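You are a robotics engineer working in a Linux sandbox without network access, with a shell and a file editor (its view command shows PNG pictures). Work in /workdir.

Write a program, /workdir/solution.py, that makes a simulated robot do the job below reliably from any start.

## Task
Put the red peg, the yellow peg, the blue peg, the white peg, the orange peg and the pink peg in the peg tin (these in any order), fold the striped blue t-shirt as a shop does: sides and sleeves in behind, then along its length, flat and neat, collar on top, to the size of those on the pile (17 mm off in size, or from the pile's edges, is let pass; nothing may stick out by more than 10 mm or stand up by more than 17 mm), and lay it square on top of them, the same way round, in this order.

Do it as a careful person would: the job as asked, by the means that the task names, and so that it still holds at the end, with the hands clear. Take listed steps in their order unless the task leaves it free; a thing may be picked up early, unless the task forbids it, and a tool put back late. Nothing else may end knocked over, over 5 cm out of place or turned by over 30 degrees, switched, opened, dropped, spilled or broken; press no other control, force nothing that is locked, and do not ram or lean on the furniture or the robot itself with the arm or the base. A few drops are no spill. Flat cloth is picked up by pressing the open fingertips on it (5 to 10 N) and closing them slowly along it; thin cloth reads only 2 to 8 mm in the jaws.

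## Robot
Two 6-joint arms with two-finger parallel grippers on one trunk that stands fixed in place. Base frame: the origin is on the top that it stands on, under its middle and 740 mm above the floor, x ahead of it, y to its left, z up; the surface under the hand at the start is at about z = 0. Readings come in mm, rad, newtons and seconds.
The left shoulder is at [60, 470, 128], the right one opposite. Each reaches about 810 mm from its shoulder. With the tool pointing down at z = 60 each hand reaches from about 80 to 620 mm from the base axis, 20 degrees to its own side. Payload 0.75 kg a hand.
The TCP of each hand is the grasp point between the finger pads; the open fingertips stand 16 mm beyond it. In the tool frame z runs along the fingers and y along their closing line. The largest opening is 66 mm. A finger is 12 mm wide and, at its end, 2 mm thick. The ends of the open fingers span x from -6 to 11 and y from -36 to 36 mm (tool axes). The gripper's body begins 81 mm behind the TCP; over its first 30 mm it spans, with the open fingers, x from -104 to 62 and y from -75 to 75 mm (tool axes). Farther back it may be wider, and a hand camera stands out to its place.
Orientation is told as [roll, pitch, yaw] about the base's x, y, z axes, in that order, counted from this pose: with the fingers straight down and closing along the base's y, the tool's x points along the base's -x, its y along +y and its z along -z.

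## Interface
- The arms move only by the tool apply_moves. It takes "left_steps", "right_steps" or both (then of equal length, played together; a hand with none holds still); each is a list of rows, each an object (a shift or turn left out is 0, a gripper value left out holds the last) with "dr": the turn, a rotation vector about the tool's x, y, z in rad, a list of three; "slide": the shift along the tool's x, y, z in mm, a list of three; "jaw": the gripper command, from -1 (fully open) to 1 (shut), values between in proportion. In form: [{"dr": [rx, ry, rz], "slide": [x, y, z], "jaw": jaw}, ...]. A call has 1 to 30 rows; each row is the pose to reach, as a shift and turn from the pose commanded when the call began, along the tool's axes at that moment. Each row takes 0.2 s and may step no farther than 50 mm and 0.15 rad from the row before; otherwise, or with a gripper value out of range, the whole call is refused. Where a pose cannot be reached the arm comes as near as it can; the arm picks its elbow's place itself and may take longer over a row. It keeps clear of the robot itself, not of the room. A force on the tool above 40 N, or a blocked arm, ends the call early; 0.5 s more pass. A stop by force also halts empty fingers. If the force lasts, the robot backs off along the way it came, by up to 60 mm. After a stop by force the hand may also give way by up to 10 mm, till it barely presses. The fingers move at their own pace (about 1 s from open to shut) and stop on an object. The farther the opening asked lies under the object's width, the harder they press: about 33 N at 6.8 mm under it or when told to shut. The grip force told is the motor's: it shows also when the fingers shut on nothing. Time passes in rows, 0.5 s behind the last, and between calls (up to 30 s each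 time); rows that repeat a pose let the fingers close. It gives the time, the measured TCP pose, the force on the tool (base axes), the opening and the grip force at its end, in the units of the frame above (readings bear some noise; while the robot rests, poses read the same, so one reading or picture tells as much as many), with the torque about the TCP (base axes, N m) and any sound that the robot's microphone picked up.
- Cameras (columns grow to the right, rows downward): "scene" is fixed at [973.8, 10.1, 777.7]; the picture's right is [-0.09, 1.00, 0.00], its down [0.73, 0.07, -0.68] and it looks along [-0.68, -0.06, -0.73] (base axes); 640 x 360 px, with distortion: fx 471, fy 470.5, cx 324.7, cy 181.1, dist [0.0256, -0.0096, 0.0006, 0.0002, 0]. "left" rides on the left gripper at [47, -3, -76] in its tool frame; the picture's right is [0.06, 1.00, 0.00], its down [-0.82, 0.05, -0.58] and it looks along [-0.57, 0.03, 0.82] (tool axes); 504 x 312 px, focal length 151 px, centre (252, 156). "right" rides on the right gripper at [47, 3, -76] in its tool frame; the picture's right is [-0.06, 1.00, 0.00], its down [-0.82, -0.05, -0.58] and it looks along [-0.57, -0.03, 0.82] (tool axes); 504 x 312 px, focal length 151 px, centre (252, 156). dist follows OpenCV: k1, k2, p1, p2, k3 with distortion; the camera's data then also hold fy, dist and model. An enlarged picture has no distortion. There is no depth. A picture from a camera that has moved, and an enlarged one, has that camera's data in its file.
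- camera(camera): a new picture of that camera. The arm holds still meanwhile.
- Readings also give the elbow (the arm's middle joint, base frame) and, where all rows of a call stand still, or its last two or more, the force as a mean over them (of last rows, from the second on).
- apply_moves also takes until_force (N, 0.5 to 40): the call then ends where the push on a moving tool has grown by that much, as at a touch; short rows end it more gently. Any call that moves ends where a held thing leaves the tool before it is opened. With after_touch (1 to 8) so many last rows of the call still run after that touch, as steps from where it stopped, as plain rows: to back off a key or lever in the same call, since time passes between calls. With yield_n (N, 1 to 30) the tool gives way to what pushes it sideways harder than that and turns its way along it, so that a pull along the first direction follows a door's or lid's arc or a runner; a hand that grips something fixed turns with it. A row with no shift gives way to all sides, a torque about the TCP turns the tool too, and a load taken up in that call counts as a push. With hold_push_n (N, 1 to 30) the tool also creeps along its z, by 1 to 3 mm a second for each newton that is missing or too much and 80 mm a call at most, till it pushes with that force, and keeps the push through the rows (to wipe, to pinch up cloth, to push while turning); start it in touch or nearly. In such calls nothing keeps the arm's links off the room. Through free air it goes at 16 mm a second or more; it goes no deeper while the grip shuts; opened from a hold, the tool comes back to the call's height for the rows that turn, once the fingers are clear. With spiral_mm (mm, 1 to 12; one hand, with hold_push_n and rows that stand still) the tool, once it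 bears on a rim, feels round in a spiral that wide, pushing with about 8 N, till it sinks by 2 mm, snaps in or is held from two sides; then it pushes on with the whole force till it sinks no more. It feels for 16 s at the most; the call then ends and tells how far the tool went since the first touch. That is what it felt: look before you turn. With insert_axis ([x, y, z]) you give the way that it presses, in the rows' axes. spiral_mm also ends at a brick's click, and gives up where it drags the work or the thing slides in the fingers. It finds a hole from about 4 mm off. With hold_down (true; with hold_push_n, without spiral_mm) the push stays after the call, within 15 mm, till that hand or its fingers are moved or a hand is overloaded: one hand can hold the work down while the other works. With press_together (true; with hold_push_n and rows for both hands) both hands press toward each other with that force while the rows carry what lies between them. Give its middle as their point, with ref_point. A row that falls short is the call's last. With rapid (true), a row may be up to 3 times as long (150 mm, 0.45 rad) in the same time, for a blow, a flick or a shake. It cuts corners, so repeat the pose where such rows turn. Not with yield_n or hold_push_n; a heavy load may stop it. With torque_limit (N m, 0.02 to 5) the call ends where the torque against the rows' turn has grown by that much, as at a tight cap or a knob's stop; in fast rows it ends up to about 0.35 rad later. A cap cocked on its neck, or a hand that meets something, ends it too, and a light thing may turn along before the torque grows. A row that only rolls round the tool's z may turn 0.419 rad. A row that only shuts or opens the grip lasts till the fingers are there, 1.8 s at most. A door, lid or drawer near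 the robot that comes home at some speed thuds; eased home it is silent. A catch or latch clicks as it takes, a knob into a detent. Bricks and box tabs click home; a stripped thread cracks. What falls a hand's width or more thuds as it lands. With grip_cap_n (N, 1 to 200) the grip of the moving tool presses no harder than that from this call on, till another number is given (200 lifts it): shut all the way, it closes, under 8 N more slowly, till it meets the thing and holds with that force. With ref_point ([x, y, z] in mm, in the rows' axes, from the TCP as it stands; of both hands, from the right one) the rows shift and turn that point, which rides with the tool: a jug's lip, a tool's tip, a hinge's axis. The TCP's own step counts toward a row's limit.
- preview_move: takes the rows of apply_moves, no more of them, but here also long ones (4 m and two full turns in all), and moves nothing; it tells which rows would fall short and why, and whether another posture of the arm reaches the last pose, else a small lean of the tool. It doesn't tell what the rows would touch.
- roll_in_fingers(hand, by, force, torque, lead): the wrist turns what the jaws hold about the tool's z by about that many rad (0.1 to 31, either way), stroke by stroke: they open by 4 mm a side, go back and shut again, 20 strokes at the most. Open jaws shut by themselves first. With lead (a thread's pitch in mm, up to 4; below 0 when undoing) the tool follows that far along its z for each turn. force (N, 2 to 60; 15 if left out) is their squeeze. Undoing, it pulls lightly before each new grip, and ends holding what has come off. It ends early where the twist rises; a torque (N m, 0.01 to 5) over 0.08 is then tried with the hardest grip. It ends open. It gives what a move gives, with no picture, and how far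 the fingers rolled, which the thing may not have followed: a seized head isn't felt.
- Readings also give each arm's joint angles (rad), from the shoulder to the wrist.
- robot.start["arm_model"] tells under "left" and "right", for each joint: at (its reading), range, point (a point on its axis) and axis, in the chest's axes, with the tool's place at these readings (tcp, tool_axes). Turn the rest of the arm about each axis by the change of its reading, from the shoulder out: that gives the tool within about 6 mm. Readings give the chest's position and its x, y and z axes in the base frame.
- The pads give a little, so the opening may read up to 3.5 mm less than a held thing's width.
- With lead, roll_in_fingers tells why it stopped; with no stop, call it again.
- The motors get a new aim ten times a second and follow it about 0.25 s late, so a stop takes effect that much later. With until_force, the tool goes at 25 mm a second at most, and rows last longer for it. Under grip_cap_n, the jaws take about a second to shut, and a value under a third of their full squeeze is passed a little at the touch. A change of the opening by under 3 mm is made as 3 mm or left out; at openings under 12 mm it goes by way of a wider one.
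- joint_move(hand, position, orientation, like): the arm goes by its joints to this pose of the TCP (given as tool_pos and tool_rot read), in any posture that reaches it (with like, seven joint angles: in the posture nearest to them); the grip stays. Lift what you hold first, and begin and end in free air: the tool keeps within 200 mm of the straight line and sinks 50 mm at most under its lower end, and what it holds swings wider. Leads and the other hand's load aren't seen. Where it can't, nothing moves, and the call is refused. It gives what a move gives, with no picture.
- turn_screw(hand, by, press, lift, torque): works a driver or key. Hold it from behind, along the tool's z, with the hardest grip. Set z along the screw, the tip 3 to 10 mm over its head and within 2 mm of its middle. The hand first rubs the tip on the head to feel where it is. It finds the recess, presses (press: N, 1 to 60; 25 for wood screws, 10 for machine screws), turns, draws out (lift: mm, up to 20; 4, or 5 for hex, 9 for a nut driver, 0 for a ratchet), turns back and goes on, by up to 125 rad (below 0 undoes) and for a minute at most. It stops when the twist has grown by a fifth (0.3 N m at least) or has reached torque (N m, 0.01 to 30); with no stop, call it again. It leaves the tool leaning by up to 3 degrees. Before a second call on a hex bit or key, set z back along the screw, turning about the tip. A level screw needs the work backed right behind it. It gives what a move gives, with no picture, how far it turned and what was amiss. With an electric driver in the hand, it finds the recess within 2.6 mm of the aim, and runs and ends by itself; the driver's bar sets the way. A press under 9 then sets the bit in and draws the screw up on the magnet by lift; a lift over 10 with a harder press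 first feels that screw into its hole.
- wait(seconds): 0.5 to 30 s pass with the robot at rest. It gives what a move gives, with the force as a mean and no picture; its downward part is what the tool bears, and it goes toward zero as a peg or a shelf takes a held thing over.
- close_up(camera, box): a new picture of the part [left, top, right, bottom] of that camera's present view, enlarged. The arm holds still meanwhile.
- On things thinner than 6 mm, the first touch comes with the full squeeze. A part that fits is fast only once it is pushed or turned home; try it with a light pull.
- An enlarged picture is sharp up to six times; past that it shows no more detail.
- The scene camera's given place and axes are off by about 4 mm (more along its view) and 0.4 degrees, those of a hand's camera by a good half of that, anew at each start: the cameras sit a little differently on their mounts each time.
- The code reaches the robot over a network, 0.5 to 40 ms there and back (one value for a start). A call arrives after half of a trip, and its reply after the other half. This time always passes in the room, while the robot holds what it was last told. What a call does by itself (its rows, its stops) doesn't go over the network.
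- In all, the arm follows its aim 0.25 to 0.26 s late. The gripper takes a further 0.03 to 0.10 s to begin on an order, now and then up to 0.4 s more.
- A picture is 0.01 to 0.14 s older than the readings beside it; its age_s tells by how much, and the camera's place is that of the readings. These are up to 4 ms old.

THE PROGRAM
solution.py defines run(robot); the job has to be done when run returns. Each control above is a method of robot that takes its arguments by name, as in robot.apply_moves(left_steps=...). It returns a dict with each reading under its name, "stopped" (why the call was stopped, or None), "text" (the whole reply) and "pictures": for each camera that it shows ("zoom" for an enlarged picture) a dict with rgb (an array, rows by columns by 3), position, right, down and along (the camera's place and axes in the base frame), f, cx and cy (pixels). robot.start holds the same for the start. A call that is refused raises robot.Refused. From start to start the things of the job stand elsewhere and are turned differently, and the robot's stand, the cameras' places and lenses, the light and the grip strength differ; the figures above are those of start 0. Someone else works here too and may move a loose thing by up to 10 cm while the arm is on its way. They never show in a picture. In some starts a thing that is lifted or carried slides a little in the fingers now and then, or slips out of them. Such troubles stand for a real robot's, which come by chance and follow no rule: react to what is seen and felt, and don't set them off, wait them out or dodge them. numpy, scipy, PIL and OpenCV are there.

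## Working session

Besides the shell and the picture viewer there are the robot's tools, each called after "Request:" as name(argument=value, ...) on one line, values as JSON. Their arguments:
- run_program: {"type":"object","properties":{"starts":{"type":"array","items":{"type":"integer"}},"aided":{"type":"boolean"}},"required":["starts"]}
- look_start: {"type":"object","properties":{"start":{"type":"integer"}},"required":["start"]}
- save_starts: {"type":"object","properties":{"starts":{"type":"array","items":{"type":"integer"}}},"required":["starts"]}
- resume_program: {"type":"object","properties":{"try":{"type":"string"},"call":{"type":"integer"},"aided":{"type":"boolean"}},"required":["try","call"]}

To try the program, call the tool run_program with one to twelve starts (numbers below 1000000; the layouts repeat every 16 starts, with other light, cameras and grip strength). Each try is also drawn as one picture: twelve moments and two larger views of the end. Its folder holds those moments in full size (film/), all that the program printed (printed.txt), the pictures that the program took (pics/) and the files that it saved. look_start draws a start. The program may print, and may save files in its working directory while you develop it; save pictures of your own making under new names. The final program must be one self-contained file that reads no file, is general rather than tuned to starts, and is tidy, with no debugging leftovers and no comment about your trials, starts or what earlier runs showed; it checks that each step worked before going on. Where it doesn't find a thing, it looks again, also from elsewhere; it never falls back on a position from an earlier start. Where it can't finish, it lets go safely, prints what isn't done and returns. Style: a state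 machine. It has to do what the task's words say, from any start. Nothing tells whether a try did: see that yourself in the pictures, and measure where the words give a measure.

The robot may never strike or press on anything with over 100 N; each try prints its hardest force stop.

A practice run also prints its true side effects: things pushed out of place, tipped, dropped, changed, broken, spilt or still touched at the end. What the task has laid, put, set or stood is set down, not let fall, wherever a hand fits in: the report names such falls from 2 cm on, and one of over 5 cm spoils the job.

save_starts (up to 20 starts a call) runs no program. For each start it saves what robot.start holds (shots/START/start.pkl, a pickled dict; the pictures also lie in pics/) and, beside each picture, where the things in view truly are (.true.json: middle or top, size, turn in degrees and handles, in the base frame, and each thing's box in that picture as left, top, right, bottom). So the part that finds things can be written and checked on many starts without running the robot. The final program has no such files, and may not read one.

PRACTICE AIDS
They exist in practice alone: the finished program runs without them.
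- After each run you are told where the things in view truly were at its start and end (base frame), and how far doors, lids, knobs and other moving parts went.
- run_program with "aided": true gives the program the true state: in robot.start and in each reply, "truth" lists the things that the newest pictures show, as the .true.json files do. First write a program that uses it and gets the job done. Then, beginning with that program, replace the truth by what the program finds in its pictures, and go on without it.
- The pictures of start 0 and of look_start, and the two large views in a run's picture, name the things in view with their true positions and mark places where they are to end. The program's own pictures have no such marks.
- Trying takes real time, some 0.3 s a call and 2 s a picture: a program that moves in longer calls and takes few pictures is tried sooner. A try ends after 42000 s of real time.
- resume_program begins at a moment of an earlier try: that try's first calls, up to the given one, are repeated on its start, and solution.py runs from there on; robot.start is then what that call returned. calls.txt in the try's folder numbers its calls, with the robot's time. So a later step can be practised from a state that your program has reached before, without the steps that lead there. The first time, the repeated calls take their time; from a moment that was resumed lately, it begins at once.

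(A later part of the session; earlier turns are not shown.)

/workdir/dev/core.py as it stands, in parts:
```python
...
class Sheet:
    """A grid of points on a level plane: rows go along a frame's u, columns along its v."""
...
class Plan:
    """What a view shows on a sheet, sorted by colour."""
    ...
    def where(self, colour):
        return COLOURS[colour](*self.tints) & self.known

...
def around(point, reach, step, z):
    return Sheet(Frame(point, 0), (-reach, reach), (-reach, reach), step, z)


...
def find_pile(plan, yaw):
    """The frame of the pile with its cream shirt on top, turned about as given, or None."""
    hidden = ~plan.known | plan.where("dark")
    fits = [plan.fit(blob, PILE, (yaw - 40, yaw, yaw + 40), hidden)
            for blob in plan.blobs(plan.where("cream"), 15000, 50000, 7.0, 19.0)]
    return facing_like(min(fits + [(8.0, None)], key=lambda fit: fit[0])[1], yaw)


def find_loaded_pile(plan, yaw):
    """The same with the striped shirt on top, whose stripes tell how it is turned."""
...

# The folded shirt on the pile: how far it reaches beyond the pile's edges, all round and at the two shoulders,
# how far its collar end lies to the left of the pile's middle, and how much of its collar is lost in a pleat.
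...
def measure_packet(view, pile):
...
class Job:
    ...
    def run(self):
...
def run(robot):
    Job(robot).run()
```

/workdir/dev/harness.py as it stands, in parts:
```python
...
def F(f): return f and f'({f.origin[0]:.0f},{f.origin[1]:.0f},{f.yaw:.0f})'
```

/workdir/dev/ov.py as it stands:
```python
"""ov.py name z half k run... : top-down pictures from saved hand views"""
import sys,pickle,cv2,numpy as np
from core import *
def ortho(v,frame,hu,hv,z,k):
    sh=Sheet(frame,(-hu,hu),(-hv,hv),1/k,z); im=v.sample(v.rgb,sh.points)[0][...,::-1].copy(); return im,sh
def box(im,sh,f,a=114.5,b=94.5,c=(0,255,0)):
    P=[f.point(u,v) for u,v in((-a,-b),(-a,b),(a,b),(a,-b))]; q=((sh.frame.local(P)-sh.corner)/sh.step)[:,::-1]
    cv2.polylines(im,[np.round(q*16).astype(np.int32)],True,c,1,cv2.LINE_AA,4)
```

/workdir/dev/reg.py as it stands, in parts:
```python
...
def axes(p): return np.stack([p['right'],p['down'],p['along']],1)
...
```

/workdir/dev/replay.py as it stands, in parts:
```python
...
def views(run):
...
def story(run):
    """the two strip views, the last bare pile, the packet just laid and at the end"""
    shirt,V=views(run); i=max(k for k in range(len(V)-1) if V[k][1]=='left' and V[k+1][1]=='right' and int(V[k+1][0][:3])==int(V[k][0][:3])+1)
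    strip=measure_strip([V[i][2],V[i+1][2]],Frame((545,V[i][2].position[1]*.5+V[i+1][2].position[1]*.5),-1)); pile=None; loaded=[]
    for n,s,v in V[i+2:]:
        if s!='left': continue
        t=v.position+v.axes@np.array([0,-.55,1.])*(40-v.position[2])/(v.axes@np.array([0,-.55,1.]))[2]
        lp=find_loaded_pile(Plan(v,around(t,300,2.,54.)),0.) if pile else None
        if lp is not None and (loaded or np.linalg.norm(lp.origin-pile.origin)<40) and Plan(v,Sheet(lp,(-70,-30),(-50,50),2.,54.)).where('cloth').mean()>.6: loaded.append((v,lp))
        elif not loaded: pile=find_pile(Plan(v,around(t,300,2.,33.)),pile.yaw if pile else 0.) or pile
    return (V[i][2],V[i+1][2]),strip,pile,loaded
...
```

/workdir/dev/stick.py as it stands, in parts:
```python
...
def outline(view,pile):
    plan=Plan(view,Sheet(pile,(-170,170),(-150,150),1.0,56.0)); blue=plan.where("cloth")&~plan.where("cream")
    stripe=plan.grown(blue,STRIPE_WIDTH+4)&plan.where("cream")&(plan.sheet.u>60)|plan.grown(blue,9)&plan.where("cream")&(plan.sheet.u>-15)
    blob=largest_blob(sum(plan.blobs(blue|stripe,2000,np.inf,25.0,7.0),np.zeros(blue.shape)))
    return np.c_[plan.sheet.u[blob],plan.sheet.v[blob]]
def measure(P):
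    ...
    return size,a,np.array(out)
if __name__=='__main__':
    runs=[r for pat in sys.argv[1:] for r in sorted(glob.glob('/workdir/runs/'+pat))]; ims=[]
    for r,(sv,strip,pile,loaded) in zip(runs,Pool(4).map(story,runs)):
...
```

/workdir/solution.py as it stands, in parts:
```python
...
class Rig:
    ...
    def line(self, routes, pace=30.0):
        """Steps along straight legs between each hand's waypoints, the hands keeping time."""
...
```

Request:
run_program(starts=[4000,4001,4002,4003,4004,4005,4007,4008,4010,4012,4014,4015])

```text
start 4000: the program ran to its end; ended at 312 s after 192 calls; force stops 0; side effects: none; picture: runs/041_start4000/film.png
truly, at the start (base frame, mm): peg middle [577.0, -238.0, 8.0], turned -145.0 degrees; tin top [216.0, -165.0, 4.0], turned 92.0 degrees; peg middle [515.0, -13.0, 8.0], turned -68.0 degrees; peg middle [398.0, -289.0, 8.0], turned 73.0 degrees; peg middle [399.0, -114.0, 8.0], turned 79.0 degrees; peg middle [506.0, -268.0, 8.0], turned -100.0 degrees; peg middle [341.0, -158.0, 8.0], turned 75.0 degrees; striped blue t-shirt middle [334.0, 200.0, 2.0], its own corners (two of the hem, then the upper outer ends) [[565.0, 33.0, 2.0], [566.0, 366.0, 2.0], [219.0, 452.0, 3.0], [219.0, -52.0, 3.0]], the middle of its top edge [131.0, 200.0, 2.0], 100% lying open; peg tin middle [216.0, -165.0, 25.0], turned 92.0 degrees
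truly, at the end (base frame, mm): peg middle [208.0, -185.0, 29.0], turned 179.0 degrees; tin top [211.0, -165.0, 4.0], turned 92.0 degrees; peg middle [208.0, -143.0, 29.0], turned -178.0 degrees; peg middle [168.0, -169.0, 12.0], turned 93.0 degrees; peg middle [194.0, -166.0, 12.0], turned 90.0 degrees; peg middle [226.0, -166.0, 12.0], turned -89.0 degrees; peg middle [253.0, -162.0, 12.0], turned 93.0 degrees; striped blue t-shirt middle [400.0, 591.0, 54.0], its own corners (two of the hem, then the upper outer ends) [[313.0, 586.0, 46.0], [311.0, 603.0, 55.0], [346.0, 591.0, 49.0], [371.0, 655.0, 56.0]], the middle of its top edge [287.0, 603.0, 43.0], 27% lying open; folded cream t-shirt middle [398.0, 592.0, 31.0], turned 80.0 degrees; peg tin middle [211.0, -165.0, 25.0], turned 92.0 degrees
Done.

start 4001: the program ran to its end; ended at 299 s after 184 calls; force stops 0; side effects: none; picture: runs/041_start4001/film.png
truly, at the start (base frame, mm): peg middle [572.0, -274.0, 8.0], turned -136.0 degrees; tin top [210.0, -227.0, 4.0], turned 117.0 degrees; peg middle [491.0, -62.0, 8.0], turned -113.0 degrees; peg middle [497.0, -305.0, 8.0], turned 96.0 degrees; peg middle [402.0, -191.0, 8.0], turned 99.0 degrees; peg middle [364.0, -312.0, 8.0], turned -119.0 degrees; peg middle [467.0, -206.0, 8.0], turned 84.0 degrees; striped blue t-shirt middle [313.0, 146.0, 2.0], its own corners (two of the hem, then the upper outer ends) [[542.0, -24.0, 2.0], [547.0, 309.0, 2.0], [202.0, 400.0, 3.0], [195.0, -105.0, 3.0]], the middle of its top edge [110.0, 149.0, 2.0], 100% lying open; peg tin middle [210.0, -227.0, 25.0], turned 117.0 degrees
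truly, at the end (base frame, mm): peg middle [216.0, -245.0, 29.0], turned -151.0 degrees; tin top [210.0, -227.0, 4.0], turned 117.0 degrees; peg middle [195.0, -211.0, 29.0], turned -151.0 degrees; peg middle [194.0, -235.0, 12.0], turned 117.0 degrees; peg middle [248.0, -208.0, 12.0], turned 119.0 degrees; peg middle [170.0, -247.0, 12.0], turned -61.0 degrees; peg middle [222.0, -221.0, 12.0], turned 118.0 degrees; striped blue t-shirt middle [322.0, 602.0, 54.0], its own corners (two of the hem, then the upper outer ends) [[237.0, 547.0, 48.0], [218.0, 584.0, 50.0], [264.0, 588.0, 49.0], [272.0, 648.0, 61.0]], the middle of its top edge [225.0, 553.0, 45.0], 27% lying open; folded cream t-shirt middle [321.0, 597.0, 31.0], turned 114.0 degrees; folded red t-shirt middle [320.0, 594.0, 10.0], turned 115.0 degrees; peg tin middle [210.0, -227.0, 25.0], turned 117.0 degrees
Done.

start 4002: the program ran to its end; ended at 328 s after 201 calls; force stops 0; side effects: none; picture: runs/041_start4002/film.png
truly, at the start (base frame, mm): peg middle [560.0, -265.0, 8.0], turned 81.0 degrees; tin top [279.0, -174.0, 4.0], turned 126.0 degrees; peg middle [465.0, -18.0, 8.0], turned -86.0 degrees; peg middle [567.0, -147.0, 8.0], turned 63.0 degrees; peg middle [502.0, -179.0, 8.0], turned 75.0 degrees; peg middle [431.0, -256.0, 8.0], turned -88.0 degrees; peg middle [439.0, -115.0, 8.0], turned 91.0 degrees; striped blue t-shirt middle [334.0, 200.0, 2.0], its own corners (two of the hem, then the upper outer ends) [[565.0, 33.0, 2.0], [566.0, 366.0, 2.0], [219.0, 452.0, 3.0], [219.0, -52.0, 3.0]], the middle of its top edge [131.0, 200.0, 2.0], 100% lying open; peg tin middle [279.0, -174.0, 25.0], turned 126.0 degrees
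truly, at the end (base frame, mm): peg middle [282.0, -170.0, 12.0], turned 126.0 degrees; tin top [270.0, -177.0, 4.0], turned 124.0 degrees; peg middle [267.0, -153.0, 29.0], turned -147.0 degrees; peg middle [281.0, -192.0, 29.0], turned 32.0 degrees; peg middle [255.0, -186.0, 12.0], turned 123.0 degrees; peg middle [234.0, -202.0, 12.0], turned -55.0 degrees; peg middle [308.0, -151.0, 12.0], turned 125.0 degrees; striped blue t-shirt middle [405.0, 592.0, 54.0], its own corners (two of the hem, then the upper outer ends) [[346.0, 558.0, 49.0], [311.0, 569.0, 50.0], [352.0, 563.0, 50.0], [337.0, 627.0, 60.0]], the middle of its top edge [304.0, 555.0, 43.0], 27% lying open; folded cream t-shirt middle [397.0, 595.0, 31.0], turned 107.0 degrees; folded red t-shirt middle [394.0, 587.0, 10.0], turned 108.0 degrees; peg tin middle [270.0, -177.0, 25.0], turned 124.0 degrees
pick_peg: the white peg was not caught
Done.

start 4003: the program ran to its end; ended at 328 s after 202 calls; force stops 0; side effects: none; picture: runs/041_start4003/film.png
truly, at the start (base frame, mm): peg middle [566.0, -247.0, 8.0], turned -76.0 degrees; tin top [292.0, -224.0, 4.0], turned 122.0 degrees; peg middle [570.0, -87.0, 8.0], turned -101.0 degrees; peg middle [511.0, -267.0, 8.0], turned 86.0 degrees; peg middle [516.0, -79.0, 8.0], turned 103.0 degrees; peg middle [426.0, -243.0, 8.0], turned -91.0 degrees; peg middle [427.0, -23.0, 8.0], turned 80.0 degrees; striped blue t-shirt middle [334.0, 200.0, 2.0], its own corners (two of the hem, then the upper outer ends) [[565.0, 33.0, 2.0], [565.0, 366.0, 2.0], [219.0, 452.0, 3.0], [219.0, -52.0, 3.0]], the middle of its top edge [131.0, 200.0, 2.0], 100% lying open; peg tin middle [292.0, -224.0, 25.0], turned 122.0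 degrees
truly, at the end (base frame, mm): peg middle [271.0, -228.0, 12.0], turned -53.0 degrees; tin top [285.0, -217.0, 4.0], turned 126.0 degrees; peg middle [287.0, -189.0, 29.0], turned -144.0 degrees; peg middle [317.0, -193.0, 12.0], turned 127.0 degrees; peg middle [297.0, -232.0, 29.0], turned 37.0 degrees; peg middle [249.0, -245.0, 12.0], turned -53.0 degrees; peg middle [297.0, -209.0, 12.0], turned 128.0 degrees; striped blue t-shirt middle [392.0, 632.0, 53.0], its own corners (two of the hem, then the upper outer ends) [[333.0, 557.0, 49.0], [303.0, 594.0, 50.0], [358.0, 588.0, 47.0], [319.0, 659.0, 58.0]], the middle of its top edge [298.0, 571.0, 43.0], 28% lying open; folded cream t-shirt middle [385.0, 635.0, 31.0], turned 120.0 degrees; folded red t-shirt middle [386.0, 634.0, 10.0], turned 120.0 degrees; peg tin middle [285.0, -217.0, 25.0], turned 126.0 degrees
Done.

start 4004: the program ran to its end; ended at 292 s after 184 calls; force stops 0; side effects: none; picture: runs/041_start4004/film.png
truly, at the start (base frame, mm): peg middle [558.0, -262.0, 8.0], turned 71.0 degrees; tin top [201.0, -198.0, 4.0], turned 83.0 degrees; peg middle [564.0, -126.0, 8.0], turned -116.0 degrees; peg middle [385.0, -116.0, 8.0], turned 99.0 degrees; peg middle [525.0, -28.0, 8.0], turned 93.0 degrees; peg middle [412.0, -292.0, 8.0], turned -109.0 degrees; peg middle [460.0, -41.0, 8.0], turned 93.0 degrees; striped blue t-shirt middle [334.0, 200.0, 2.0], its own corners (two of the hem, then the upper outer ends) [[565.0, 33.0, 2.0], [566.0, 366.0, 2.0], [219.0, 452.0, 3.0], [219.0, -52.0, 3.0]], the middle of its top edge [131.0, 200.0, 2.0], 100% lying open; peg tin middle [201.0, -198.0, 25.0], turned 83.0 degrees
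truly, at the end (base frame, mm): peg middle [186.0, -196.0, 12.0], turned 83.0 degrees; tin top [201.0, -198.0, 4.0], turned 83.0 degrees; peg middle [216.0, -220.0, 29.0], turned 172.0 degrees; peg middle [245.0, -201.0, 12.0], turned 85.0 degrees; peg middle [209.0, -180.0, 29.0], turned -6.0 degrees; peg middle [161.0, -194.0, 12.0], turned -97.0 degrees; peg middle [217.0, -199.0, 12.0], turned 82.0 degrees; striped blue t-shirt middle [370.0, 617.0, 53.0], its own corners (two of the hem, then the upper outer ends) [[280.0, 560.0, 55.0], [261.0, 615.0, 48.0], [317.0, 601.0, 47.0], [323.0, 674.0, 56.0]], the middle of its top edge [261.0, 599.0, 49.0], 27% lying open; folded red t-shirt middle [356.0, 608.0, 10.0], turned 98.0 degrees; peg tin middle [201.0, -198.0, 25.0], turned 83.0 degrees
Done.

start 4005: the program ran to its end; ended at 318 s after 197 calls; force stops 0; side effects: none; picture: runs/041_start4005/film.png
truly, at the start (base frame, mm): peg middle [620.0, -318.0, 8.0], turned 88.0 degrees; tin top [282.0, -254.0, 4.0], turned 125.0 degrees; peg middle [591.0, -67.0, 8.0], turned -79.0 degrees; peg middle [612.0, -221.0, 8.0], turned 79.0 degrees; peg middle [546.0, -176.0, 8.0], turned 90.0 degrees; peg middle [430.0, -209.0, 8.0], turned -89.0 degrees; peg middle [462.0, -67.0, 8.0], turned 143.0 degrees; striped blue t-shirt middle [384.0, 150.0, 2.0], its own corners (two of the hem, then the upper outer ends) [[615.0, -17.0, 2.0], [616.0, 316.0, 2.0], [269.0, 402.0, 3.0], [269.0, -102.0, 3.0]], the middle of its top edge [181.0, 150.0, 2.0], 100% lying open; peg tin middle [282.0, -254.0, 25.0], turned 125.0 degrees
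truly, at the end (base frame, mm): peg middle [293.0, -247.0, 12.0], turned 124.0 degrees; tin top [282.0, -254.0, 4.0], turned 125.0 degrees; peg middle [266.0, -238.0, 29.0], turned -145.0 degrees; peg middle [292.0, -271.0, 29.0], turned 35.0 degrees; peg middle [317.0, -230.0, 12.0], turned 127.0 degrees; peg middle [246.0, -278.0, 12.0], turned -54.0 degrees; peg middle [266.0, -265.0, 12.0], turned -56.0 degrees; striped blue t-shirt middle [361.0, 572.0, 54.0], its own corners (two of the hem, then the upper outer ends) [[273.0, 605.0, 45.0], [281.0, 652.0, 46.0], [313.0, 603.0, 48.0], [362.0, 643.0, 56.0]], the middle of its top edge [258.0, 613.0, 43.0], 27% lying open; folded cream t-shirt middle [362.0, 574.0, 31.0], turned 63.0 degrees; peg tin middle [282.0, -254.0, 25.0], turned 125.0 degrees; folded red t-shirt middle [351.0, 569.0, 10.0], turned 61.0 degrees
Done.

start 4007: the program ran to its end; ended at 348 s after 220 calls; force stops 0; side effects: none; picture: runs/041_start4007/film.png
truly, at the start (base frame, mm): peg middle [627.0, -329.0, 8.0], turned 77.0 degrees; tin top [334.0, -294.0, 4.0], turned 100.0 degrees; peg middle [604.0, -167.0, 8.0], turned -83.0 degrees; peg middle [576.0, -376.0, 8.0], turned 84.0 degrees; peg middle [456.0, -167.0, 8.0], turned 93.0 degrees; peg middle [525.0, -332.0, 8.0], turned 97.0 degrees; peg middle [512.0, -174.0, 8.0], turned 109.0 degrees; striped blue t-shirt middle [384.0, 100.0, 2.0], its own corners (two of the hem, then the upper outer ends) [[615.0, -67.0, 2.0], [616.0, 266.0, 2.0], [269.0, 352.0, 3.0], [269.0, -152.0, 3.0]], the middle of its top edge [181.0, 100.0, 2.0], 100% lying open; peg tin middle [334.0, -294.0, 25.0], turned 100.0 degrees
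truly, at the end (base frame, mm): peg middle [339.0, -310.0, 29.0], turned 11.0 degrees; tin top [334.0, -294.0, 4.0], turned 100.0 degrees; peg middle [340.0, -269.0, 29.0], turned -169.0 degrees; peg middle [319.0, -296.0, 12.0], turned 99.0 degrees; peg middle [378.0, -287.0, 12.0], turned 102.0 degrees; peg middle [288.0, -303.0, 12.0], turned 101.0 degrees; peg middle [349.0, -292.0, 12.0], turned 99.0 degrees; striped blue t-shirt middle [489.0, 472.0, 53.0], its own corners (two of the hem, then the upper outer ends) [[396.0, 435.0, 49.0], [392.0, 480.0, 50.0], [425.0, 455.0, 48.0], [450.0, 529.0, 56.0]], the middle of its top edge [383.0, 454.0, 43.0], 27% lying open; peg tin middle [334.0, -294.0, 25.0], turned 100.0 degrees; folded cream t-shirt middle [493.0, 475.0, 31.0], turned 95.0 degrees; folded red t-shirt middle [485.0, 468.0, 10.0], turned 95.0 degrees
pick_peg: the orange peg was not caught
Done.

start 4008: the program ran to its end; ended at 334 s after 204 calls; force stops 0; side effects: none; picture: runs/041_start4008/film.png
truly, at the start (base frame, mm): peg middle [578.0, -233.0, 8.0], turned -96.0 degrees; tin top [223.0, -184.0, 4.0], turned 65.0 degrees; peg middle [573.0, -118.0, 8.0], turned 10.0 degrees; peg middle [514.0, -232.0, 8.0], turned 73.0 degrees; peg middle [383.0, -81.0, 8.0], turned 101.0 degrees; peg middle [366.0, -192.0, 8.0], turned -80.0 degrees; peg middle [479.0, -96.0, 8.0], turned 62.0 degrees; striped blue t-shirt middle [334.0, 200.0, 2.0], its own corners (two of the hem, then the upper outer ends) [[565.0, 33.0, 2.0], [566.0, 366.0, 2.0], [219.0, 452.0, 3.0], [219.0, -52.0, 3.0]], the middle of its top edge [131.0, 200.0, 2.0], 100% lying open; peg tin middle [223.0, -184.0, 25.0], turned 65.0 degrees
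truly, at the end (base frame, mm): peg middle [213.0, -198.0, 29.0], turned 155.0 degrees; tin top [223.0, -184.0, 4.0], turned 65.0 degrees; peg middle [231.0, -165.0, 29.0], turned -25.0 degrees; peg middle [209.0, -177.0, 12.0], turned 64.0 degrees; peg middle [261.0, -200.0, 12.0], turned 65.0 degrees; peg middle [183.0, -168.0, 12.0], turned -114.0 degrees; peg middle [236.0, -189.0, 12.0], turned 63.0 degrees; striped blue t-shirt middle [376.0, 606.0, 53.0], its own corners (two of the hem, then the upper outer ends) [[293.0, 559.0, 51.0], [287.0, 579.0, 59.0], [333.0, 558.0, 51.0], [309.0, 643.0, 55.0]], the middle of its top edge [270.0, 574.0, 52.0], 27% lying open; folded cream t-shirt middle [373.0, 613.0, 31.0], turned 107.0 degrees; peg tin middle [223.0, -184.0, 25.0], turned 65.0 degrees
Done.

start 4010: the program ran to its end; ended at 326 s after 203 calls; force stops 0; side effects: none; picture: runs/041_start4010/film.png
truly, at the start (base frame, mm): peg middle [565.0, -211.0, 8.0], turned 87.0 degrees; tin top [200.0, -184.0, 4.0], turned 89.0 degrees; peg middle [546.0, -28.0, 8.0], turned 98.0 degrees; peg middle [505.0, -253.0, 8.0], turned 81.0 degrees; peg middle [525.0, -141.0, 8.0], turned 88.0 degrees; peg middle [338.0, -148.0, 8.0], turned -105.0 degrees; peg middle [446.0, -47.0, 8.0], turned 68.0 degrees; striped blue t-shirt middle [334.0, 200.0, 2.0], its own corners (two of the hem, then the upper outer ends) [[565.0, 33.0, 2.0], [566.0, 366.0, 2.0], [219.0, 452.0, 3.0], [219.0, -52.0, 3.0]], the middle of its top edge [131.0, 200.0, 2.0], 100% lying open; peg tin middle [200.0, -184.0, 25.0], turned 89.0 degrees
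truly, at the end (base frame, mm): peg middle [183.0, -184.0, 12.0], turned 89.0 degrees; tin top [200.0, -184.0, 4.0], turned 89.0 degrees; peg middle [199.0, -160.0, 29.0], turned 0.0 degrees; peg middle [240.0, -183.0, 12.0], turned 90.0 degrees; peg middle [211.0, -182.0, 12.0], turned 90.0 degrees; peg middle [154.0, -184.0, 12.0], turned -90.0 degrees; peg middle [197.0, -201.0, 29.0], turned 2.0 degrees; striped blue t-shirt middle [416.0, 578.0, 54.0], its own corners (two of the hem, then the upper outer ends) [[325.0, 539.0, 47.0], [329.0, 572.0, 50.0], [359.0, 560.0, 60.0], [365.0, 630.0, 58.0]], the middle of its top edge [304.0, 560.0, 43.0], 27% lying open; folded cream t-shirt middle [412.0, 578.0, 31.0], turned 95.0 degrees; folded red t-shirt middle [407.0, 568.0, 10.0], turned 94.0 degrees; peg tin middle [200.0, -184.0, 25.0], turned 89.0 degrees
pick_peg: the blue peg was not caught
Done.

start 4012: the program ran to its end; ended at 310 s after 188 calls; force stops 0; side effects: none; picture: runs/041_start4012/film.png
truly, at the start (base frame, mm): peg middle [578.0, -381.0, 8.0], turned 97.0 degrees; tin top [244.0, -294.0, 4.0], turned 93.0 degrees; peg middle [569.0, -241.0, 8.0], turned -92.0 degrees; peg middle [377.0, -272.0, 8.0], turned 120.0 degrees; peg middle [512.0, -274.0, 8.0], turned 120.0 degrees; peg middle [462.0, -386.0, 8.0], turned -113.0 degrees; peg middle [406.0, -155.0, 8.0], turned 101.0 degrees; striped blue t-shirt middle [334.0, 100.0, 2.0], its own corners (two of the hem, then the upper outer ends) [[565.0, -67.0, 2.0], [566.0, 266.0, 2.0], [219.0, 352.0, 3.0], [219.0, -152.0, 3.0]], the middle of its top edge [131.0, 100.0, 2.0], 100% lying open; peg tin middle [244.0, -294.0, 25.0], turned 93.0 degrees
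truly, at the end (base frame, mm): peg middle [249.0, -314.0, 29.0], turned 2.0 degrees; tin top [243.0, -294.0, 4.0], turned 93.0 degrees; peg middle [254.0, -273.0, 29.0], turned -177.0 degrees; peg middle [198.0, -297.0, 12.0], turned -88.0 degrees; peg middle [256.0, -295.0, 12.0], turned -89.0 degrees; peg middle [285.0, -294.0, 12.0], turned -85.0 degrees; peg middle [225.0, -296.0, 12.0], turned 92.0 degrees; striped blue t-shirt middle [358.0, 545.0, 53.0], its own corners (two of the hem, then the upper outer ends) [[267.0, 501.0, 50.0], [255.0, 536.0, 48.0], [308.0, 526.0, 47.0], [311.0, 596.0, 55.0]], the middle of its top edge [252.0, 509.0, 45.0], 27% lying open; folded cream t-shirt middle [347.0, 542.0, 31.0], turned 105.0 degrees; peg tin middle [243.0, -294.0, 25.0], turned 93.0 degrees; folded red t-shirt middle [345.0, 535.0, 10.0], turned 104.0 degrees
Done.

start 4014: the program ran to its end; ended at 313 s after 204 calls; force stops 0; side effects: none; picture: runs/041_start4014/film.png
truly, at the start (base frame, mm): peg middle [586.0, -254.0, 8.0], turned 96.0 degrees; tin top [265.0, -208.0, 4.0], turned 89.0 degrees; peg middle [555.0, -114.0, 8.0], turned -105.0 degrees; peg middle [406.0, -143.0, 8.0], turned 89.0 degrees; peg middle [504.0, -50.0, 8.0], turned 85.0 degrees; peg middle [469.0, -236.0, 8.0], turned -108.0 degrees; peg middle [446.0, -15.0, 8.0], turned 87.0 degrees; striped blue t-shirt middle [334.0, 200.0, 2.0], its own corners (two of the hem, then the upper outer ends) [[565.0, 33.0, 2.0], [566.0, 366.0, 2.0], [219.0, 452.0, 3.0], [219.0, -52.0, 3.0]], the middle of its top edge [131.0, 200.0, 2.0], 100% lying open; peg tin middle [265.0, -208.0, 25.0], turned 89.0 degrees
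truly, at the end (base frame, mm): peg middle [247.0, -207.0, 12.0], turned 86.0 degrees; tin top [265.0, -208.0, 4.0], turned 89.0 degrees; peg middle [281.0, -188.0, 29.0], turned 178.0 degrees; peg middle [306.0, -207.0, 12.0], turned 90.0 degrees; peg middle [264.0, -227.0, 29.0], turned 1.0 degrees; peg middle [221.0, -206.0, 12.0], turned -90.0 degrees; peg middle [278.0, -208.0, 12.0], turned 89.0 degrees; striped blue t-shirt middle [458.0, 593.0, 53.0], its own corners (two of the hem, then the upper outer ends) [[366.0, 569.0, 56.0], [361.0, 607.0, 51.0], [406.0, 597.0, 48.0], [402.0, 648.0, 55.0]], the middle of its top edge [349.0, 597.0, 46.0], 26% lying open; folded cream t-shirt middle [457.0, 595.0, 31.0], turned 88.0 degrees; folded red t-shirt middle [457.0, 590.0, 10.0], turned 87.0 degrees; peg tin middle [265.0, -208.0, 25.0], turned 89.0 degrees
find_pegs: seen neither in the tin nor on the table: red
Done.

start 4015: the program ran to its end; ended at 322 s after 195 calls; force stops 0; side effects: none; picture: runs/041_start4015/film.png
truly, at the start (base frame, mm): peg middle [569.0, -291.0, 8.0], turned 51.0 degrees; tin top [174.0, -209.0, 4.0], turned 83.0 degrees; peg middle [570.0, -152.0, 8.0], turned -90.0 degrees; peg middle [395.0, -225.0, 8.0], turned 74.0 degrees; peg middle [516.0, -72.0, 8.0], turned 88.0 degrees; peg middle [406.0, -329.0, 8.0], turned -52.0 degrees; peg middle [465.0, -195.0, 8.0], turned 98.0 degrees; striped blue t-shirt middle [334.0, 150.0, 2.0], its own corners (two of the hem, then the upper outer ends) [[565.0, -17.0, 2.0], [565.0, 316.0, 2.0], [219.0, 402.0, 3.0], [219.0, -102.0, 3.0]], the middle of its top edge [131.0, 150.0, 2.0], 100% lying open; peg tin middle [174.0, -209.0, 25.0],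 turned 83.0 degrees
truly, at the end (base frame, mm): peg middle [188.0, -211.0, 12.0], turned 81.0 degrees; tin top [174.0, -209.0, 4.0], turned 83.0 degrees; peg middle [188.0, -232.0, 29.0], turned 172.0 degrees; peg middle [216.0, -214.0, 12.0], turned 82.0 degrees; peg middle [177.0, -188.0, 29.0], turned -6.0 degrees; peg middle [129.0, -202.0, 12.0], turned 84.0 degrees; peg middle [158.0, -207.0, 12.0], turned 82.0 degrees; striped blue t-shirt middle [328.0, 585.0, 54.0], its own corners (two of the hem, then the upper outer ends) [[240.0, 588.0, 51.0], [226.0, 631.0, 47.0], [277.0, 600.0, 48.0], [294.0, 648.0, 57.0]], the middle of its top edge [221.0, 601.0, 48.0], 27% lying open; folded cream t-shirt middle [319.0, 586.0, 31.0], turned 78.0 degrees; folded red t-shirt middle [308.0, 591.0, 10.0], turned 77.0 degrees; peg tin middle [174.0, -209.0, 25.0], turned 83.0 degrees
Done.
```

```bash
cd /workdir/dev; cmp ../solution.py sol_041.py && echo same; cat > judge.py <<'EOF'
"""judge.py run... : each look at the packet (m.png: last one, m0.png: before and after squaring, m1.png: at the end)"""
import sys,glob,cv2,numpy as np
from core import *
from replay import story
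from stick import outline,measure
from ov import *
from multiprocessing import Pool
def pic(v,f,name,k=1.08):
    im,sh=ortho(v,f,150,130,55,k); box(im,sh,f); box(im,sh,f,131.5,111.5,(0,0,255)); box(im,sh,f,97.5,77.5,(0,0,255)); cv2.putText(im,name,(3,14),0,.5,(0,0,0)); return im
def save(L,fn,c=6):
    c=min(c,len(L))
    while len(L)%c: L.append(L[0]*0)
    cv2.imwrite(fn,np.vstack([np.hstack(L[i:i+c]) for i in range(0,len(L),c)]))
if __name__=='__main__':
    runs=[r for pat in sys.argv[1:] for r in sorted(glob.glob('/workdir/runs/'+pat))]; A,B,C=[],[],[]
    for r,(sv,strip,pile,loaded) in zip(runs,Pool(2).map(story,runs)):
        name=r.split('start')[1]; first=loaded[0][0]; looks=[v for v,_ in loaded if np.linalg.norm(v.position-first.position)<6]
        for i,v in enumerate(looks):
            p=measure_packet(v,pile); size,a,out=measure(outline(v,pile))
            print(name,i,'over',p.over_edges,'shoulders',p.at_shoulders,f'aside {p.aside:5.1f} pleat {p.pleat:2.0f} size {size[0]:.0f}x{size[1]:.0f} turn {a:4.1f} own',out.round(0))
            if len(looks)>1: B.append(pic(v,pile,f'{name} look {i}'))
        A.append(pic(looks[-1],pile,name)); C.append(pic(*loaded[-1],name))
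    save(A,'m.png'); save(C,'m1.png')
    if B: save(B,'m0.png')
EOF
set -f; python3 judge.py '041_*'
```

```text
same
4000 0 over [ 2.5 -3.5 -2.5  2.5] shoulders [-13.5   1.5] aside   8.2 pleat  1 size 230x186 turn -1.5 own [11.  2.  6.  2.]
4000 1 over [ 2.5 -6.5 -0.5 -5.5] shoulders [-5.5 -6.5] aside  -0.5 pleat  2 size 226x184 turn  0.0 own [9. 2. 4. 2.]
4000 2 over [ 3.5 -6.5 -0.5 -5.5] shoulders [-5.5 -6.5] aside  -0.8 pleat  2 size 227x184 turn -0.6 own [9. 3. 3. 3.]
4001 0 over [ 3.5 -4.5 -4.5 -2.5] shoulders [-12.5  -2.5] aside   3.8 pleat  0 size 229x184 turn  0.0 own [12.  3.  2.  2.]
4001 1 over [ 3.5 -5.5 -4.5 -2.5] shoulders [-11.5  -3.5] aside   3.1 pleat  0 size 229x183 turn -1.2 own [12.  3.  3.  1.]
4002 0 over [ 1.5 -1.5 -0.5 -5.5] shoulders [-0.5 -8.5] aside  -4.1 pleat  2 size 229x184 turn  1.7 own [11.  2.  3.  3.]
4002 1 over [ 1.5 -1.5  0.5 -6.5] shoulders [-0.5 -9.5] aside  -4.7 pleat  3 size 228x184 turn  2.5 own [9. 2. 3. 4.]
4003 0 over [-0.5 -1.5 -6.5 12.5] shoulders [-7.5 11.5] aside   9.6 pleat  1 size 227x196 turn -1.1 own [9. 1. 5. 9.]
4003 1 over [ 1.5 -3.5  5.5 -0.5] shoulders [ 4.5 -1.5] aside  -3.4 pleat  0 size 228x195 turn  0.6 own [9. 1. 4. 9.]
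4003 2 over [ 1.5 -3.5  5.5 -0.5] shoulders [ 4.5 -1.5] aside  -3.4 pleat  0 size 228x195 turn  0.5 own [9. 1. 4. 9.]
4004 0 over [-0.5  0.5  3.5 -5.5] shoulders [ 3.5 -5.5] aside  -2.2 pleat  0 size 229x189 turn  1.6 own [9. 1. 4. 4.]
4004 1 over [ 0.5  0.5  4.5 -5.5] shoulders [ 4.5 -6.5] aside  -3.1 pleat  0 size 229x190 turn  2.2 own [8. 2. 5. 5.]
4005 0 over [ 0.5 -5.5 -8.5  0.5] shoulders [-15.5  -1.5] aside   7.1 pleat  0 size 226x181 turn -0.8 own [11.  3.  2.  2.]
4005 1 over [ 2.5 -8.5 -3.5 -6.5] shoulders [ -3.5 -11.5] aside  -4.6 pleat  3 size 223x182 turn  1.0 own [8. 2. 2. 3.]
4005 2 over [ 3.5 -8.5 -3.5 -7.5] shoulders [ -3.5 -11.5] aside  -4.8 pleat  2 size 225x182 turn  0.0 own [10.  2.  2.  3.]
4007 0 over [ 8.5 -6.5 -1.5 15.5] shoulders [-11.5  14.5] aside  10.8 pleat  0 size 229x196 turn -3.0 own [ 9.  3.  1. 11.]
4007 1 over [ 6.5 -9.5  7.5 -3.5] shoulders [ 6.5 -4.5] aside  -8.5 pleat  0 size 226x194 turn -1.1 own [9. 2. 4. 4.]
4007 2 over [  7.5 -10.5   0.5   1.5] shoulders [-1.5  0.5] aside  -1.1 pleat  0 size 227x192 turn -0.6 own [11.  2.  3.  5.]
4007 3 over [  6.5 -11.5   1.5   1.5] shoulders [-1.5  1.5] aside  -0.8 pleat  0 size 225x193 turn  0.0 own [9. 1. 2. 6.]
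4008 0 over [-3.5 -1.5 -6.5 16.5] shoulders [-16.5  16.5] aside  16.3 pleat  1 size 227x192 turn -3.7 own [11.  3.  1.  8.]
4008 1 over [-0.5 -4.5  5.5 -2.5] shoulders [ 4.5 -3.5] aside  -5.2 pleat  1 size 225x193 turn  0.0 own [11.  3.  4.  6.]
4008 2 over [ 2.5 -5.5  1.5 -0.5] shoulders [-1.5 -0.5] aside  -0.4 pleat  6 size 229x189 turn -1.6 own [12.  4.  2.  5.]
4008 3 over [ 2.5 -6.5  1.5 -0.5] shoulders [-1.5 -0.5] aside  -0.5 pleat  5 size 228x189 turn -1.6 own [12.  3.  2.  5.]
4010 0 over [-0.5 -0.5 -7.5 -2.5] shoulders [-9.5 -3.5] aside   3.9 pleat  5 size 229x183 turn  0.0 own [9. 2. 4. 1.]
4010 1 over [ 3.5 -4.5 -1.5 -4.5] shoulders [ -2.5 -10.5] aside  -4.3 pleat  5 size 229x184 turn  1.7 own [9. 2. 4. 3.]
4010 2 over [ 4.5 -3.5 -1.5 -5.5] shoulders [ -1.5 -10.5] aside  -4.7 pleat  5 size 230x183 turn  2.5 own [9. 3. 2. 3.]
4012 0 over [-4.5  1.5 -4.5 -3.5] shoulders [ -6.5 -10.5] aside  -1.5 pleat  0 size 225x183 turn  2.4 own [8. 1. 1. 2.]
4012 1 over [-3.5  0.5 -3.5 -3.5] shoulders [-5.5 -9.5] aside  -1.8 pleat  0 size 226x183 turn  2.1 own [8. 1. 2. 2.]Traceback (most recent call last):
  File "/workdir/dev/judge.py", line 19, in <module>
    p=measure_packet(v,pile); size,a,out=measure(outline(v,pile))
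  File "/workdir/dev/core.py", line 936, in measure_packet
    blob = largest_blob(sum(plan.blobs(blue | last_stripe, 2000, np.inf, 25.0, 7.0), np.zeros(blue.shape)))
  File "/workdir/dev/core.py", line 887, in largest_blob
    raise Trouble("the shirt is not where it was laid")
core.Trouble: the shirt is not where it was laid
```

View /workdir/dev/m.png

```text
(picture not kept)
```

View /workdir/dev/m0.png

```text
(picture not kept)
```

View /workdir/dev/m1.png

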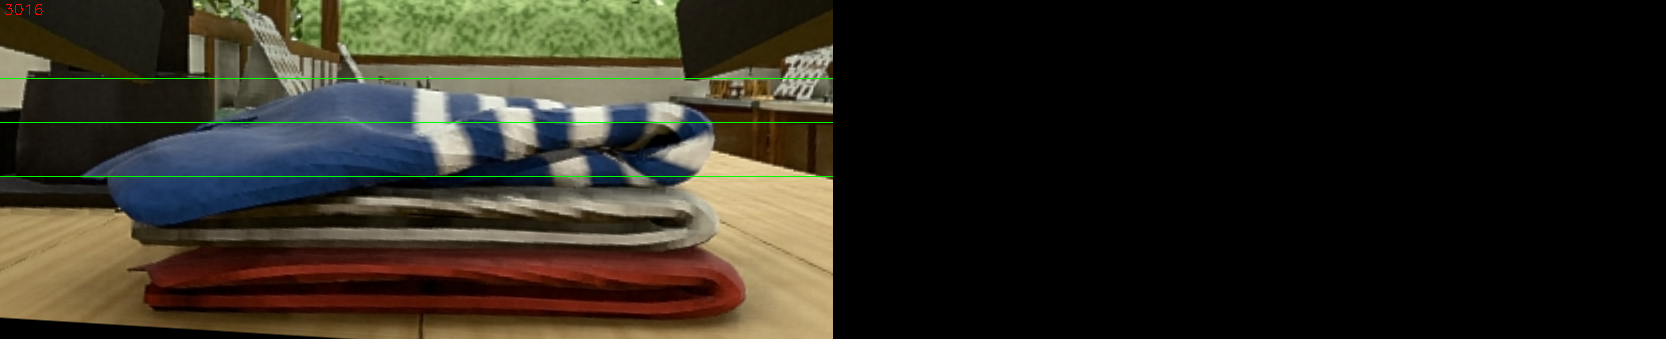

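```bash
cd /workdir/dev; python3 - <<'EOF'
from replay import *
from harness import F
r='/workdir/runs/041_start4014'
shirt,V=views(r); i=max(k for k in range(len(V)-1) if V[k][1]=='left' and V[k+1][1]=='right' and int(V[k+1][0][:3])==int(V[k][0][:3])+1)
print(F(shirt))
for n,s,v in V[i:]:
    if s!='left': continue
    t=v.position+v.axes@np.array([0,-.55,1.])*(40-v.position[2])/(v.axes@np.array([0,-.55,1.]))[2]
    lp=find_loaded_pile(Plan(v,around(t,300,2.,54.)),0.); bp=find_pile(Plan(v,around(t,300,2.,33.)),0.)
    print(n,v.position.round(),t.round(),'bare',F(bp),'loaded',F(lp), lp and Plan(v,Sheet(lp,(-70,-30),(-50,50),2.,54.)).where('cloth').mean())
print([n for n,s,v in V[:i]])
EOF
cat ../runs/041_start4014/printed.txt
```

```text
(563,201,0)
181_left [321. 224. 301.] [321. 104.  40.] bare None loaded None None
184_left [397. 635. 430.] [397. 591.  40.] bare (444,590,3) loaded (442,591,3) 0.67
186_left [432. 652. 430.] [439. 611.  40.] bare (444,590,3) loaded (445,591,1) 0.747
192_left [412. 313. 430.] [430. 255.  40.] bare (432,242,-4) loaded None None
197_left [274. 309. 432.] [279. 265.  40.] bare (271,248,-1) loaded (272,250,-1) 0.666
202_left [269. 296. 431.] [268. 256.  40.] bare (270,239,2) loaded None None
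224_left [264. 299. 430.] [267. 258.  40.] bare None loaded (266,234,3) 1.0
227_left [264. 301. 430.] [266. 261.  40.] bare None loaded (267,234,3) 1.0
232_left [404. 296. 431.] [416. 242.  40.] bare None loaded (408,222,-12) 1.0
238_left [434. 654. 428.] [438. 612.  40.] bare None loaded (446,590,-0) 1.0
['003_scene', '005_left', '008_left', '010_left', '012_left', '015_left', '017_left', '021_right', '023_right', '025_right', '028_right', '030_right', '032_right', '036_scene', '037_zoom', '039_right', '042_right', '050_right', '060_right', '067_right', '077_right', '084_right', '094_right', '101_right', '110_right', '118_right', '127_right', '134_right', '142_right', '145_scene', '146_zoom', '148_right', '150_right', '152_right', '154_right', '156_right', '160_right', '163_left']
find_pegs: seen neither in the tin nor on the table: red
Done.
```

View /workdir/runs/041_start4014/film.png

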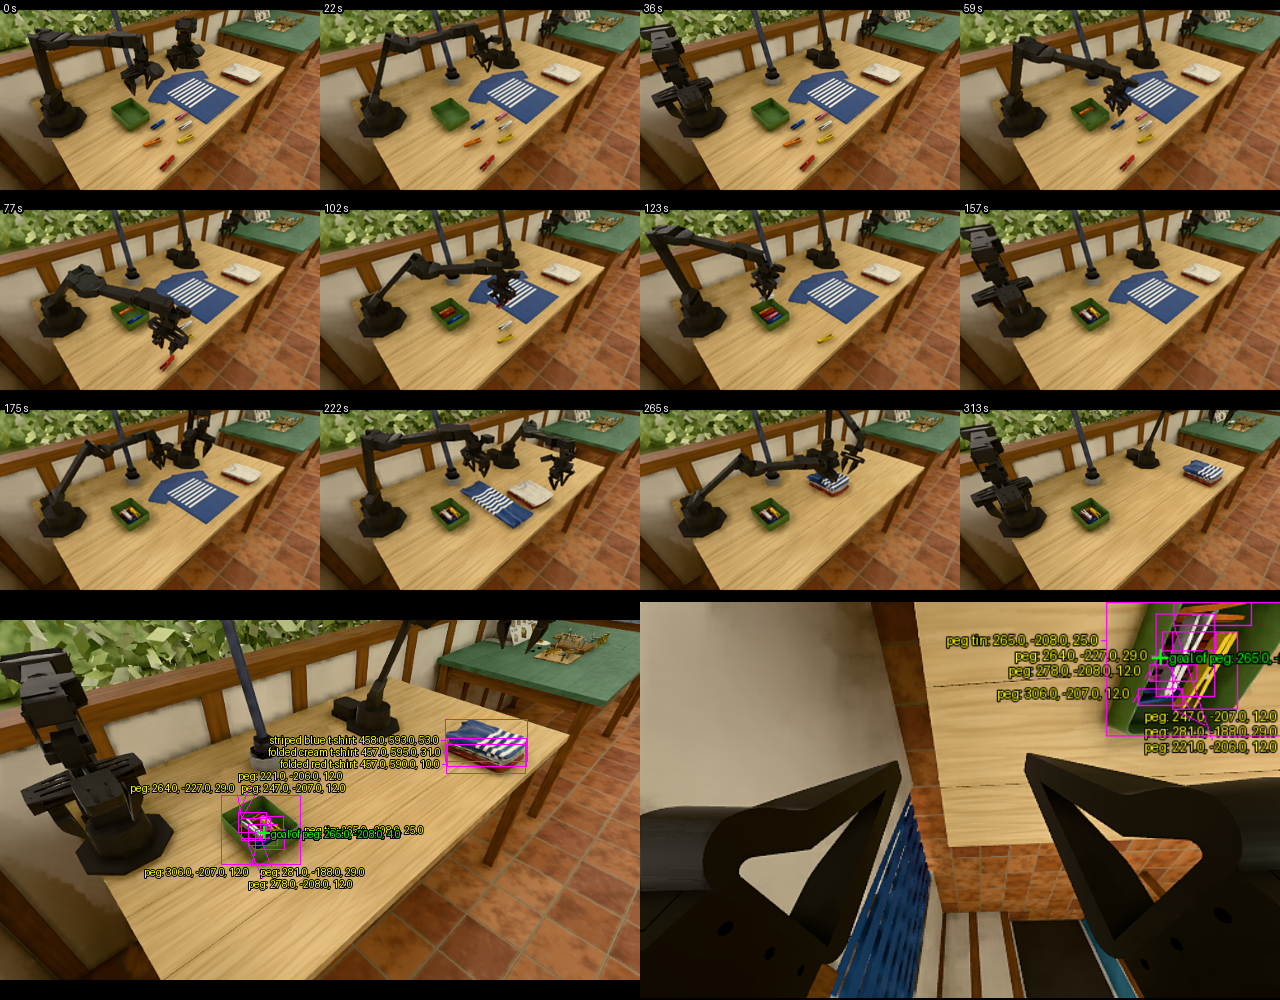

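```bash
cd /workdir/dev; sed -i "s/where('cloth').mean()>.6: loaded/where('cloth').mean()>.9: loaded/" replay.py; set -f; python3 judge.py '041_*' | tail -6
```

```text
4012 0 over [-4.5  1.5 -4.5 -3.5] shoulders [ -6.5 -10.5] aside  -1.5 pleat  0 size 225x183 turn  2.4 own [8. 1. 1. 2.]
4012 1 over [-3.5  0.5 -3.5 -3.5] shoulders [-5.5 -9.5] aside  -1.8 pleat  0 size 226x183 turn  2.1 own [8. 1. 2. 2.]
4014 0 over [ 6.5 -4.5  2.5 -7.5] shoulders [  1.5 -10.5] aside  -3.6 pleat  0 size 228x183 turn  3.3 own [9. 1. 2. 5.]
4014 1 over [ 7.5 -4.5  1.5 -7.5] shoulders [  1.5 -10.5] aside  -3.7 pleat  0 size 228x183 turn  3.3 own [10.  1.  2.  4.]
4015 0 over [-0.5 -0.5 -6.5 -1.5] shoulders [-7.5 -2.5] aside   2.4 pleat  3 size 229x185 turn -0.4 own [14.  1.  3.  2.]
4015 1 over [-1.5 -2.5 -4.5 -2.5] shoulders [-6.5 -2.5] aside   1.5 pleat  2 size 226x185 turn  0.0 own [12.  1.  3.  3.]
```

View /workdir/dev/m.png

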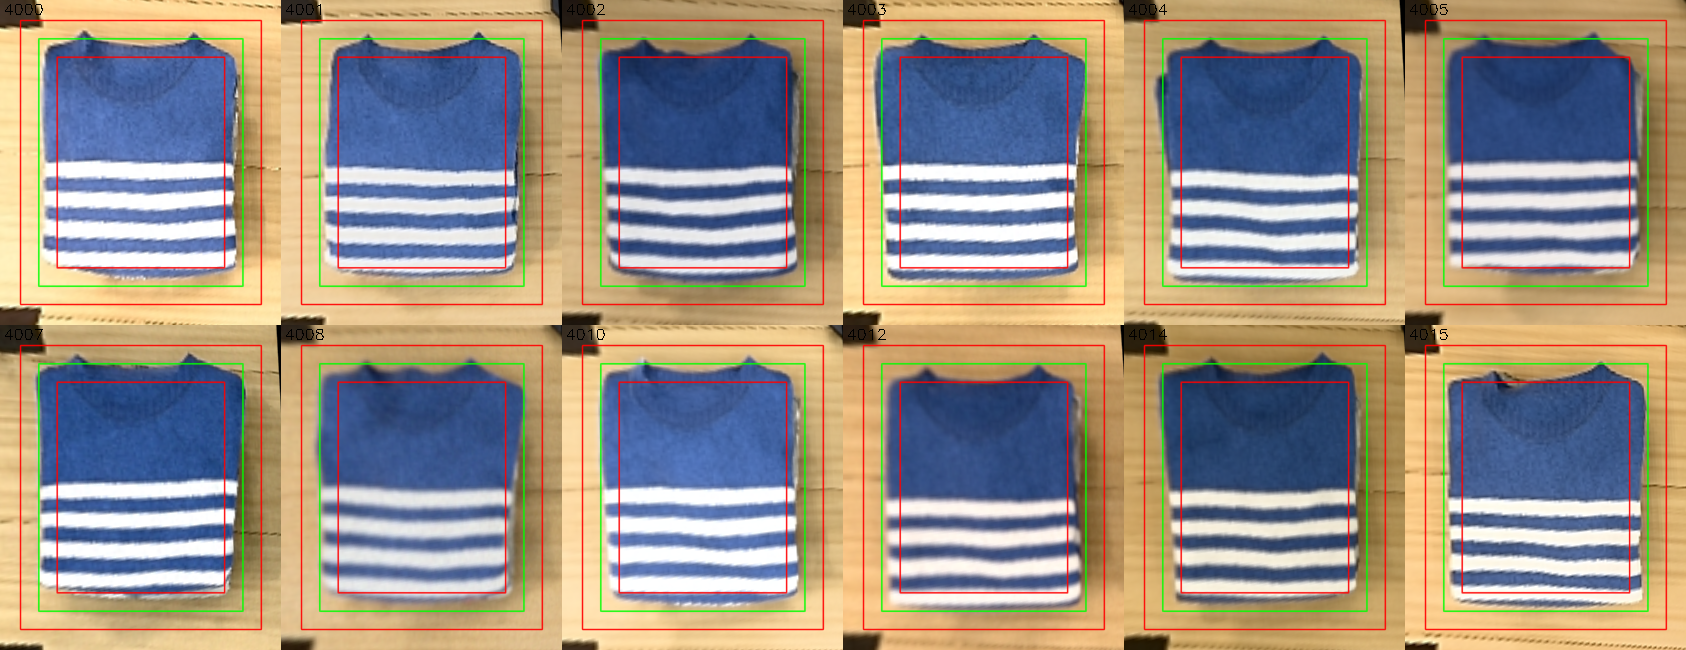

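View /workdir/dev/m1.png

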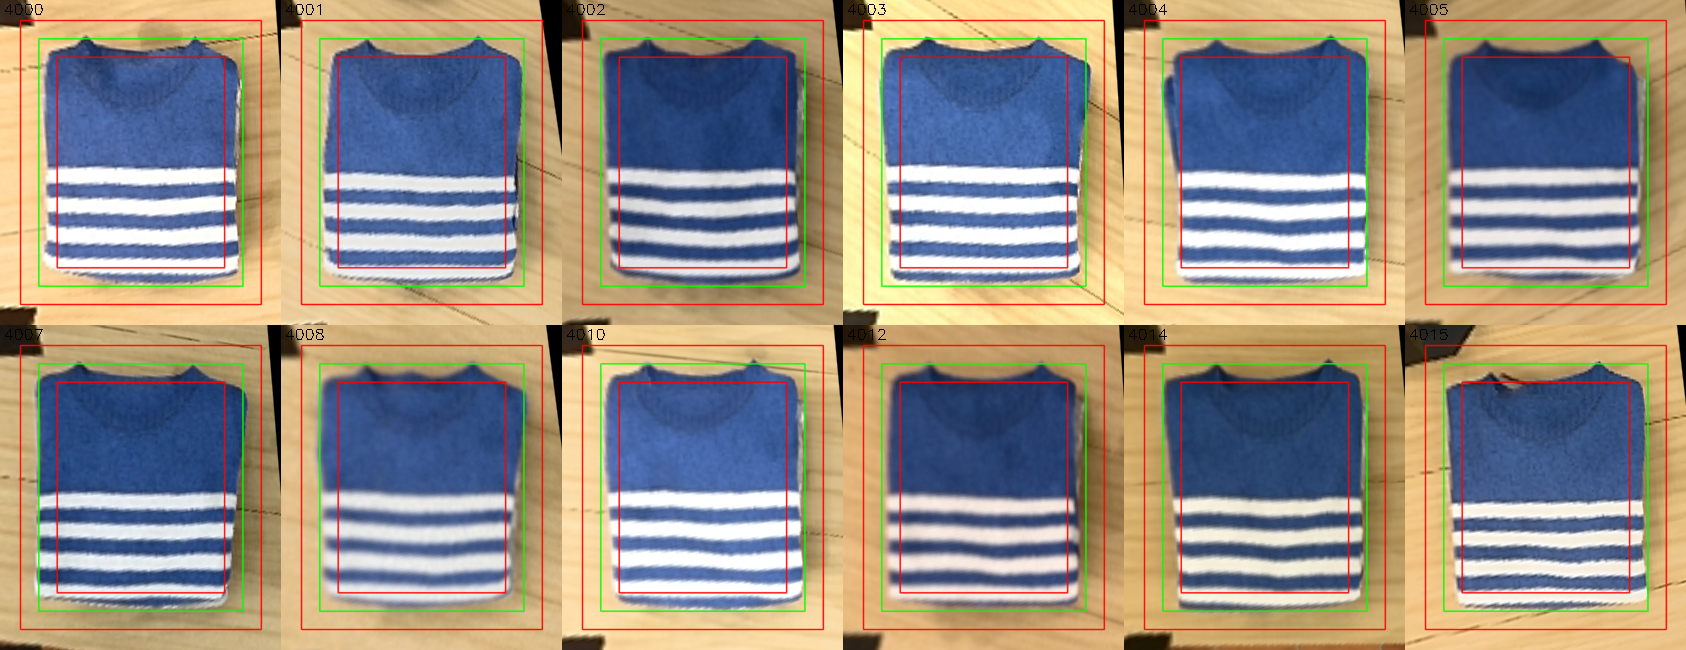

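```bash
cd /workdir/dev; python3 - <<'EOF'
from judge import *
ims=[]
for n in (4004,4007,4008,4015):
    _,_,pile,L=story(f'/workdir/runs/041_start{n}'); v=[v for v,_ in L if np.linalg.norm(v.position-L[0][0].position)<6][-1]
    im,sh=ortho(v,pile,135,115,55,2.0); box(im,sh,pile)
    for x in range(0,460,20): cv2.line(im,(x,118),(x,126),(0,0,255),1)
    cv2.putText(im,f'{n} (ticks 10 mm)',(3,14),0,.5,(0,0,0)); ims.append(im)
cv2.imwrite('m2.png',np.hstack(ims))
EOF
for r in ../runs/041_*; do cmp $r/solution.py ../solution.py || echo DIFF; done; grep -n "import\|open(\|pickle\|truth\|sleep" ../solution.py; grep -n -i "start [0-9]\|trial\|earlier run\|debug" ../solution.py; grep -n "print(" ../solution.py
```

```text
2:from collections import Counter, namedtuple
4:import cv2
5:import numpy as np
6:from scipy.optimize import least_squares
7:from scipy.spatial.transform import Rotation
1149:                print(f"{state.__name__}: {trouble}")
1155:        print("Not done: " + "; ".join(self.to_do) if self.to_do else "Done.")
1169:                print(f"make_safe: {trouble}")
```

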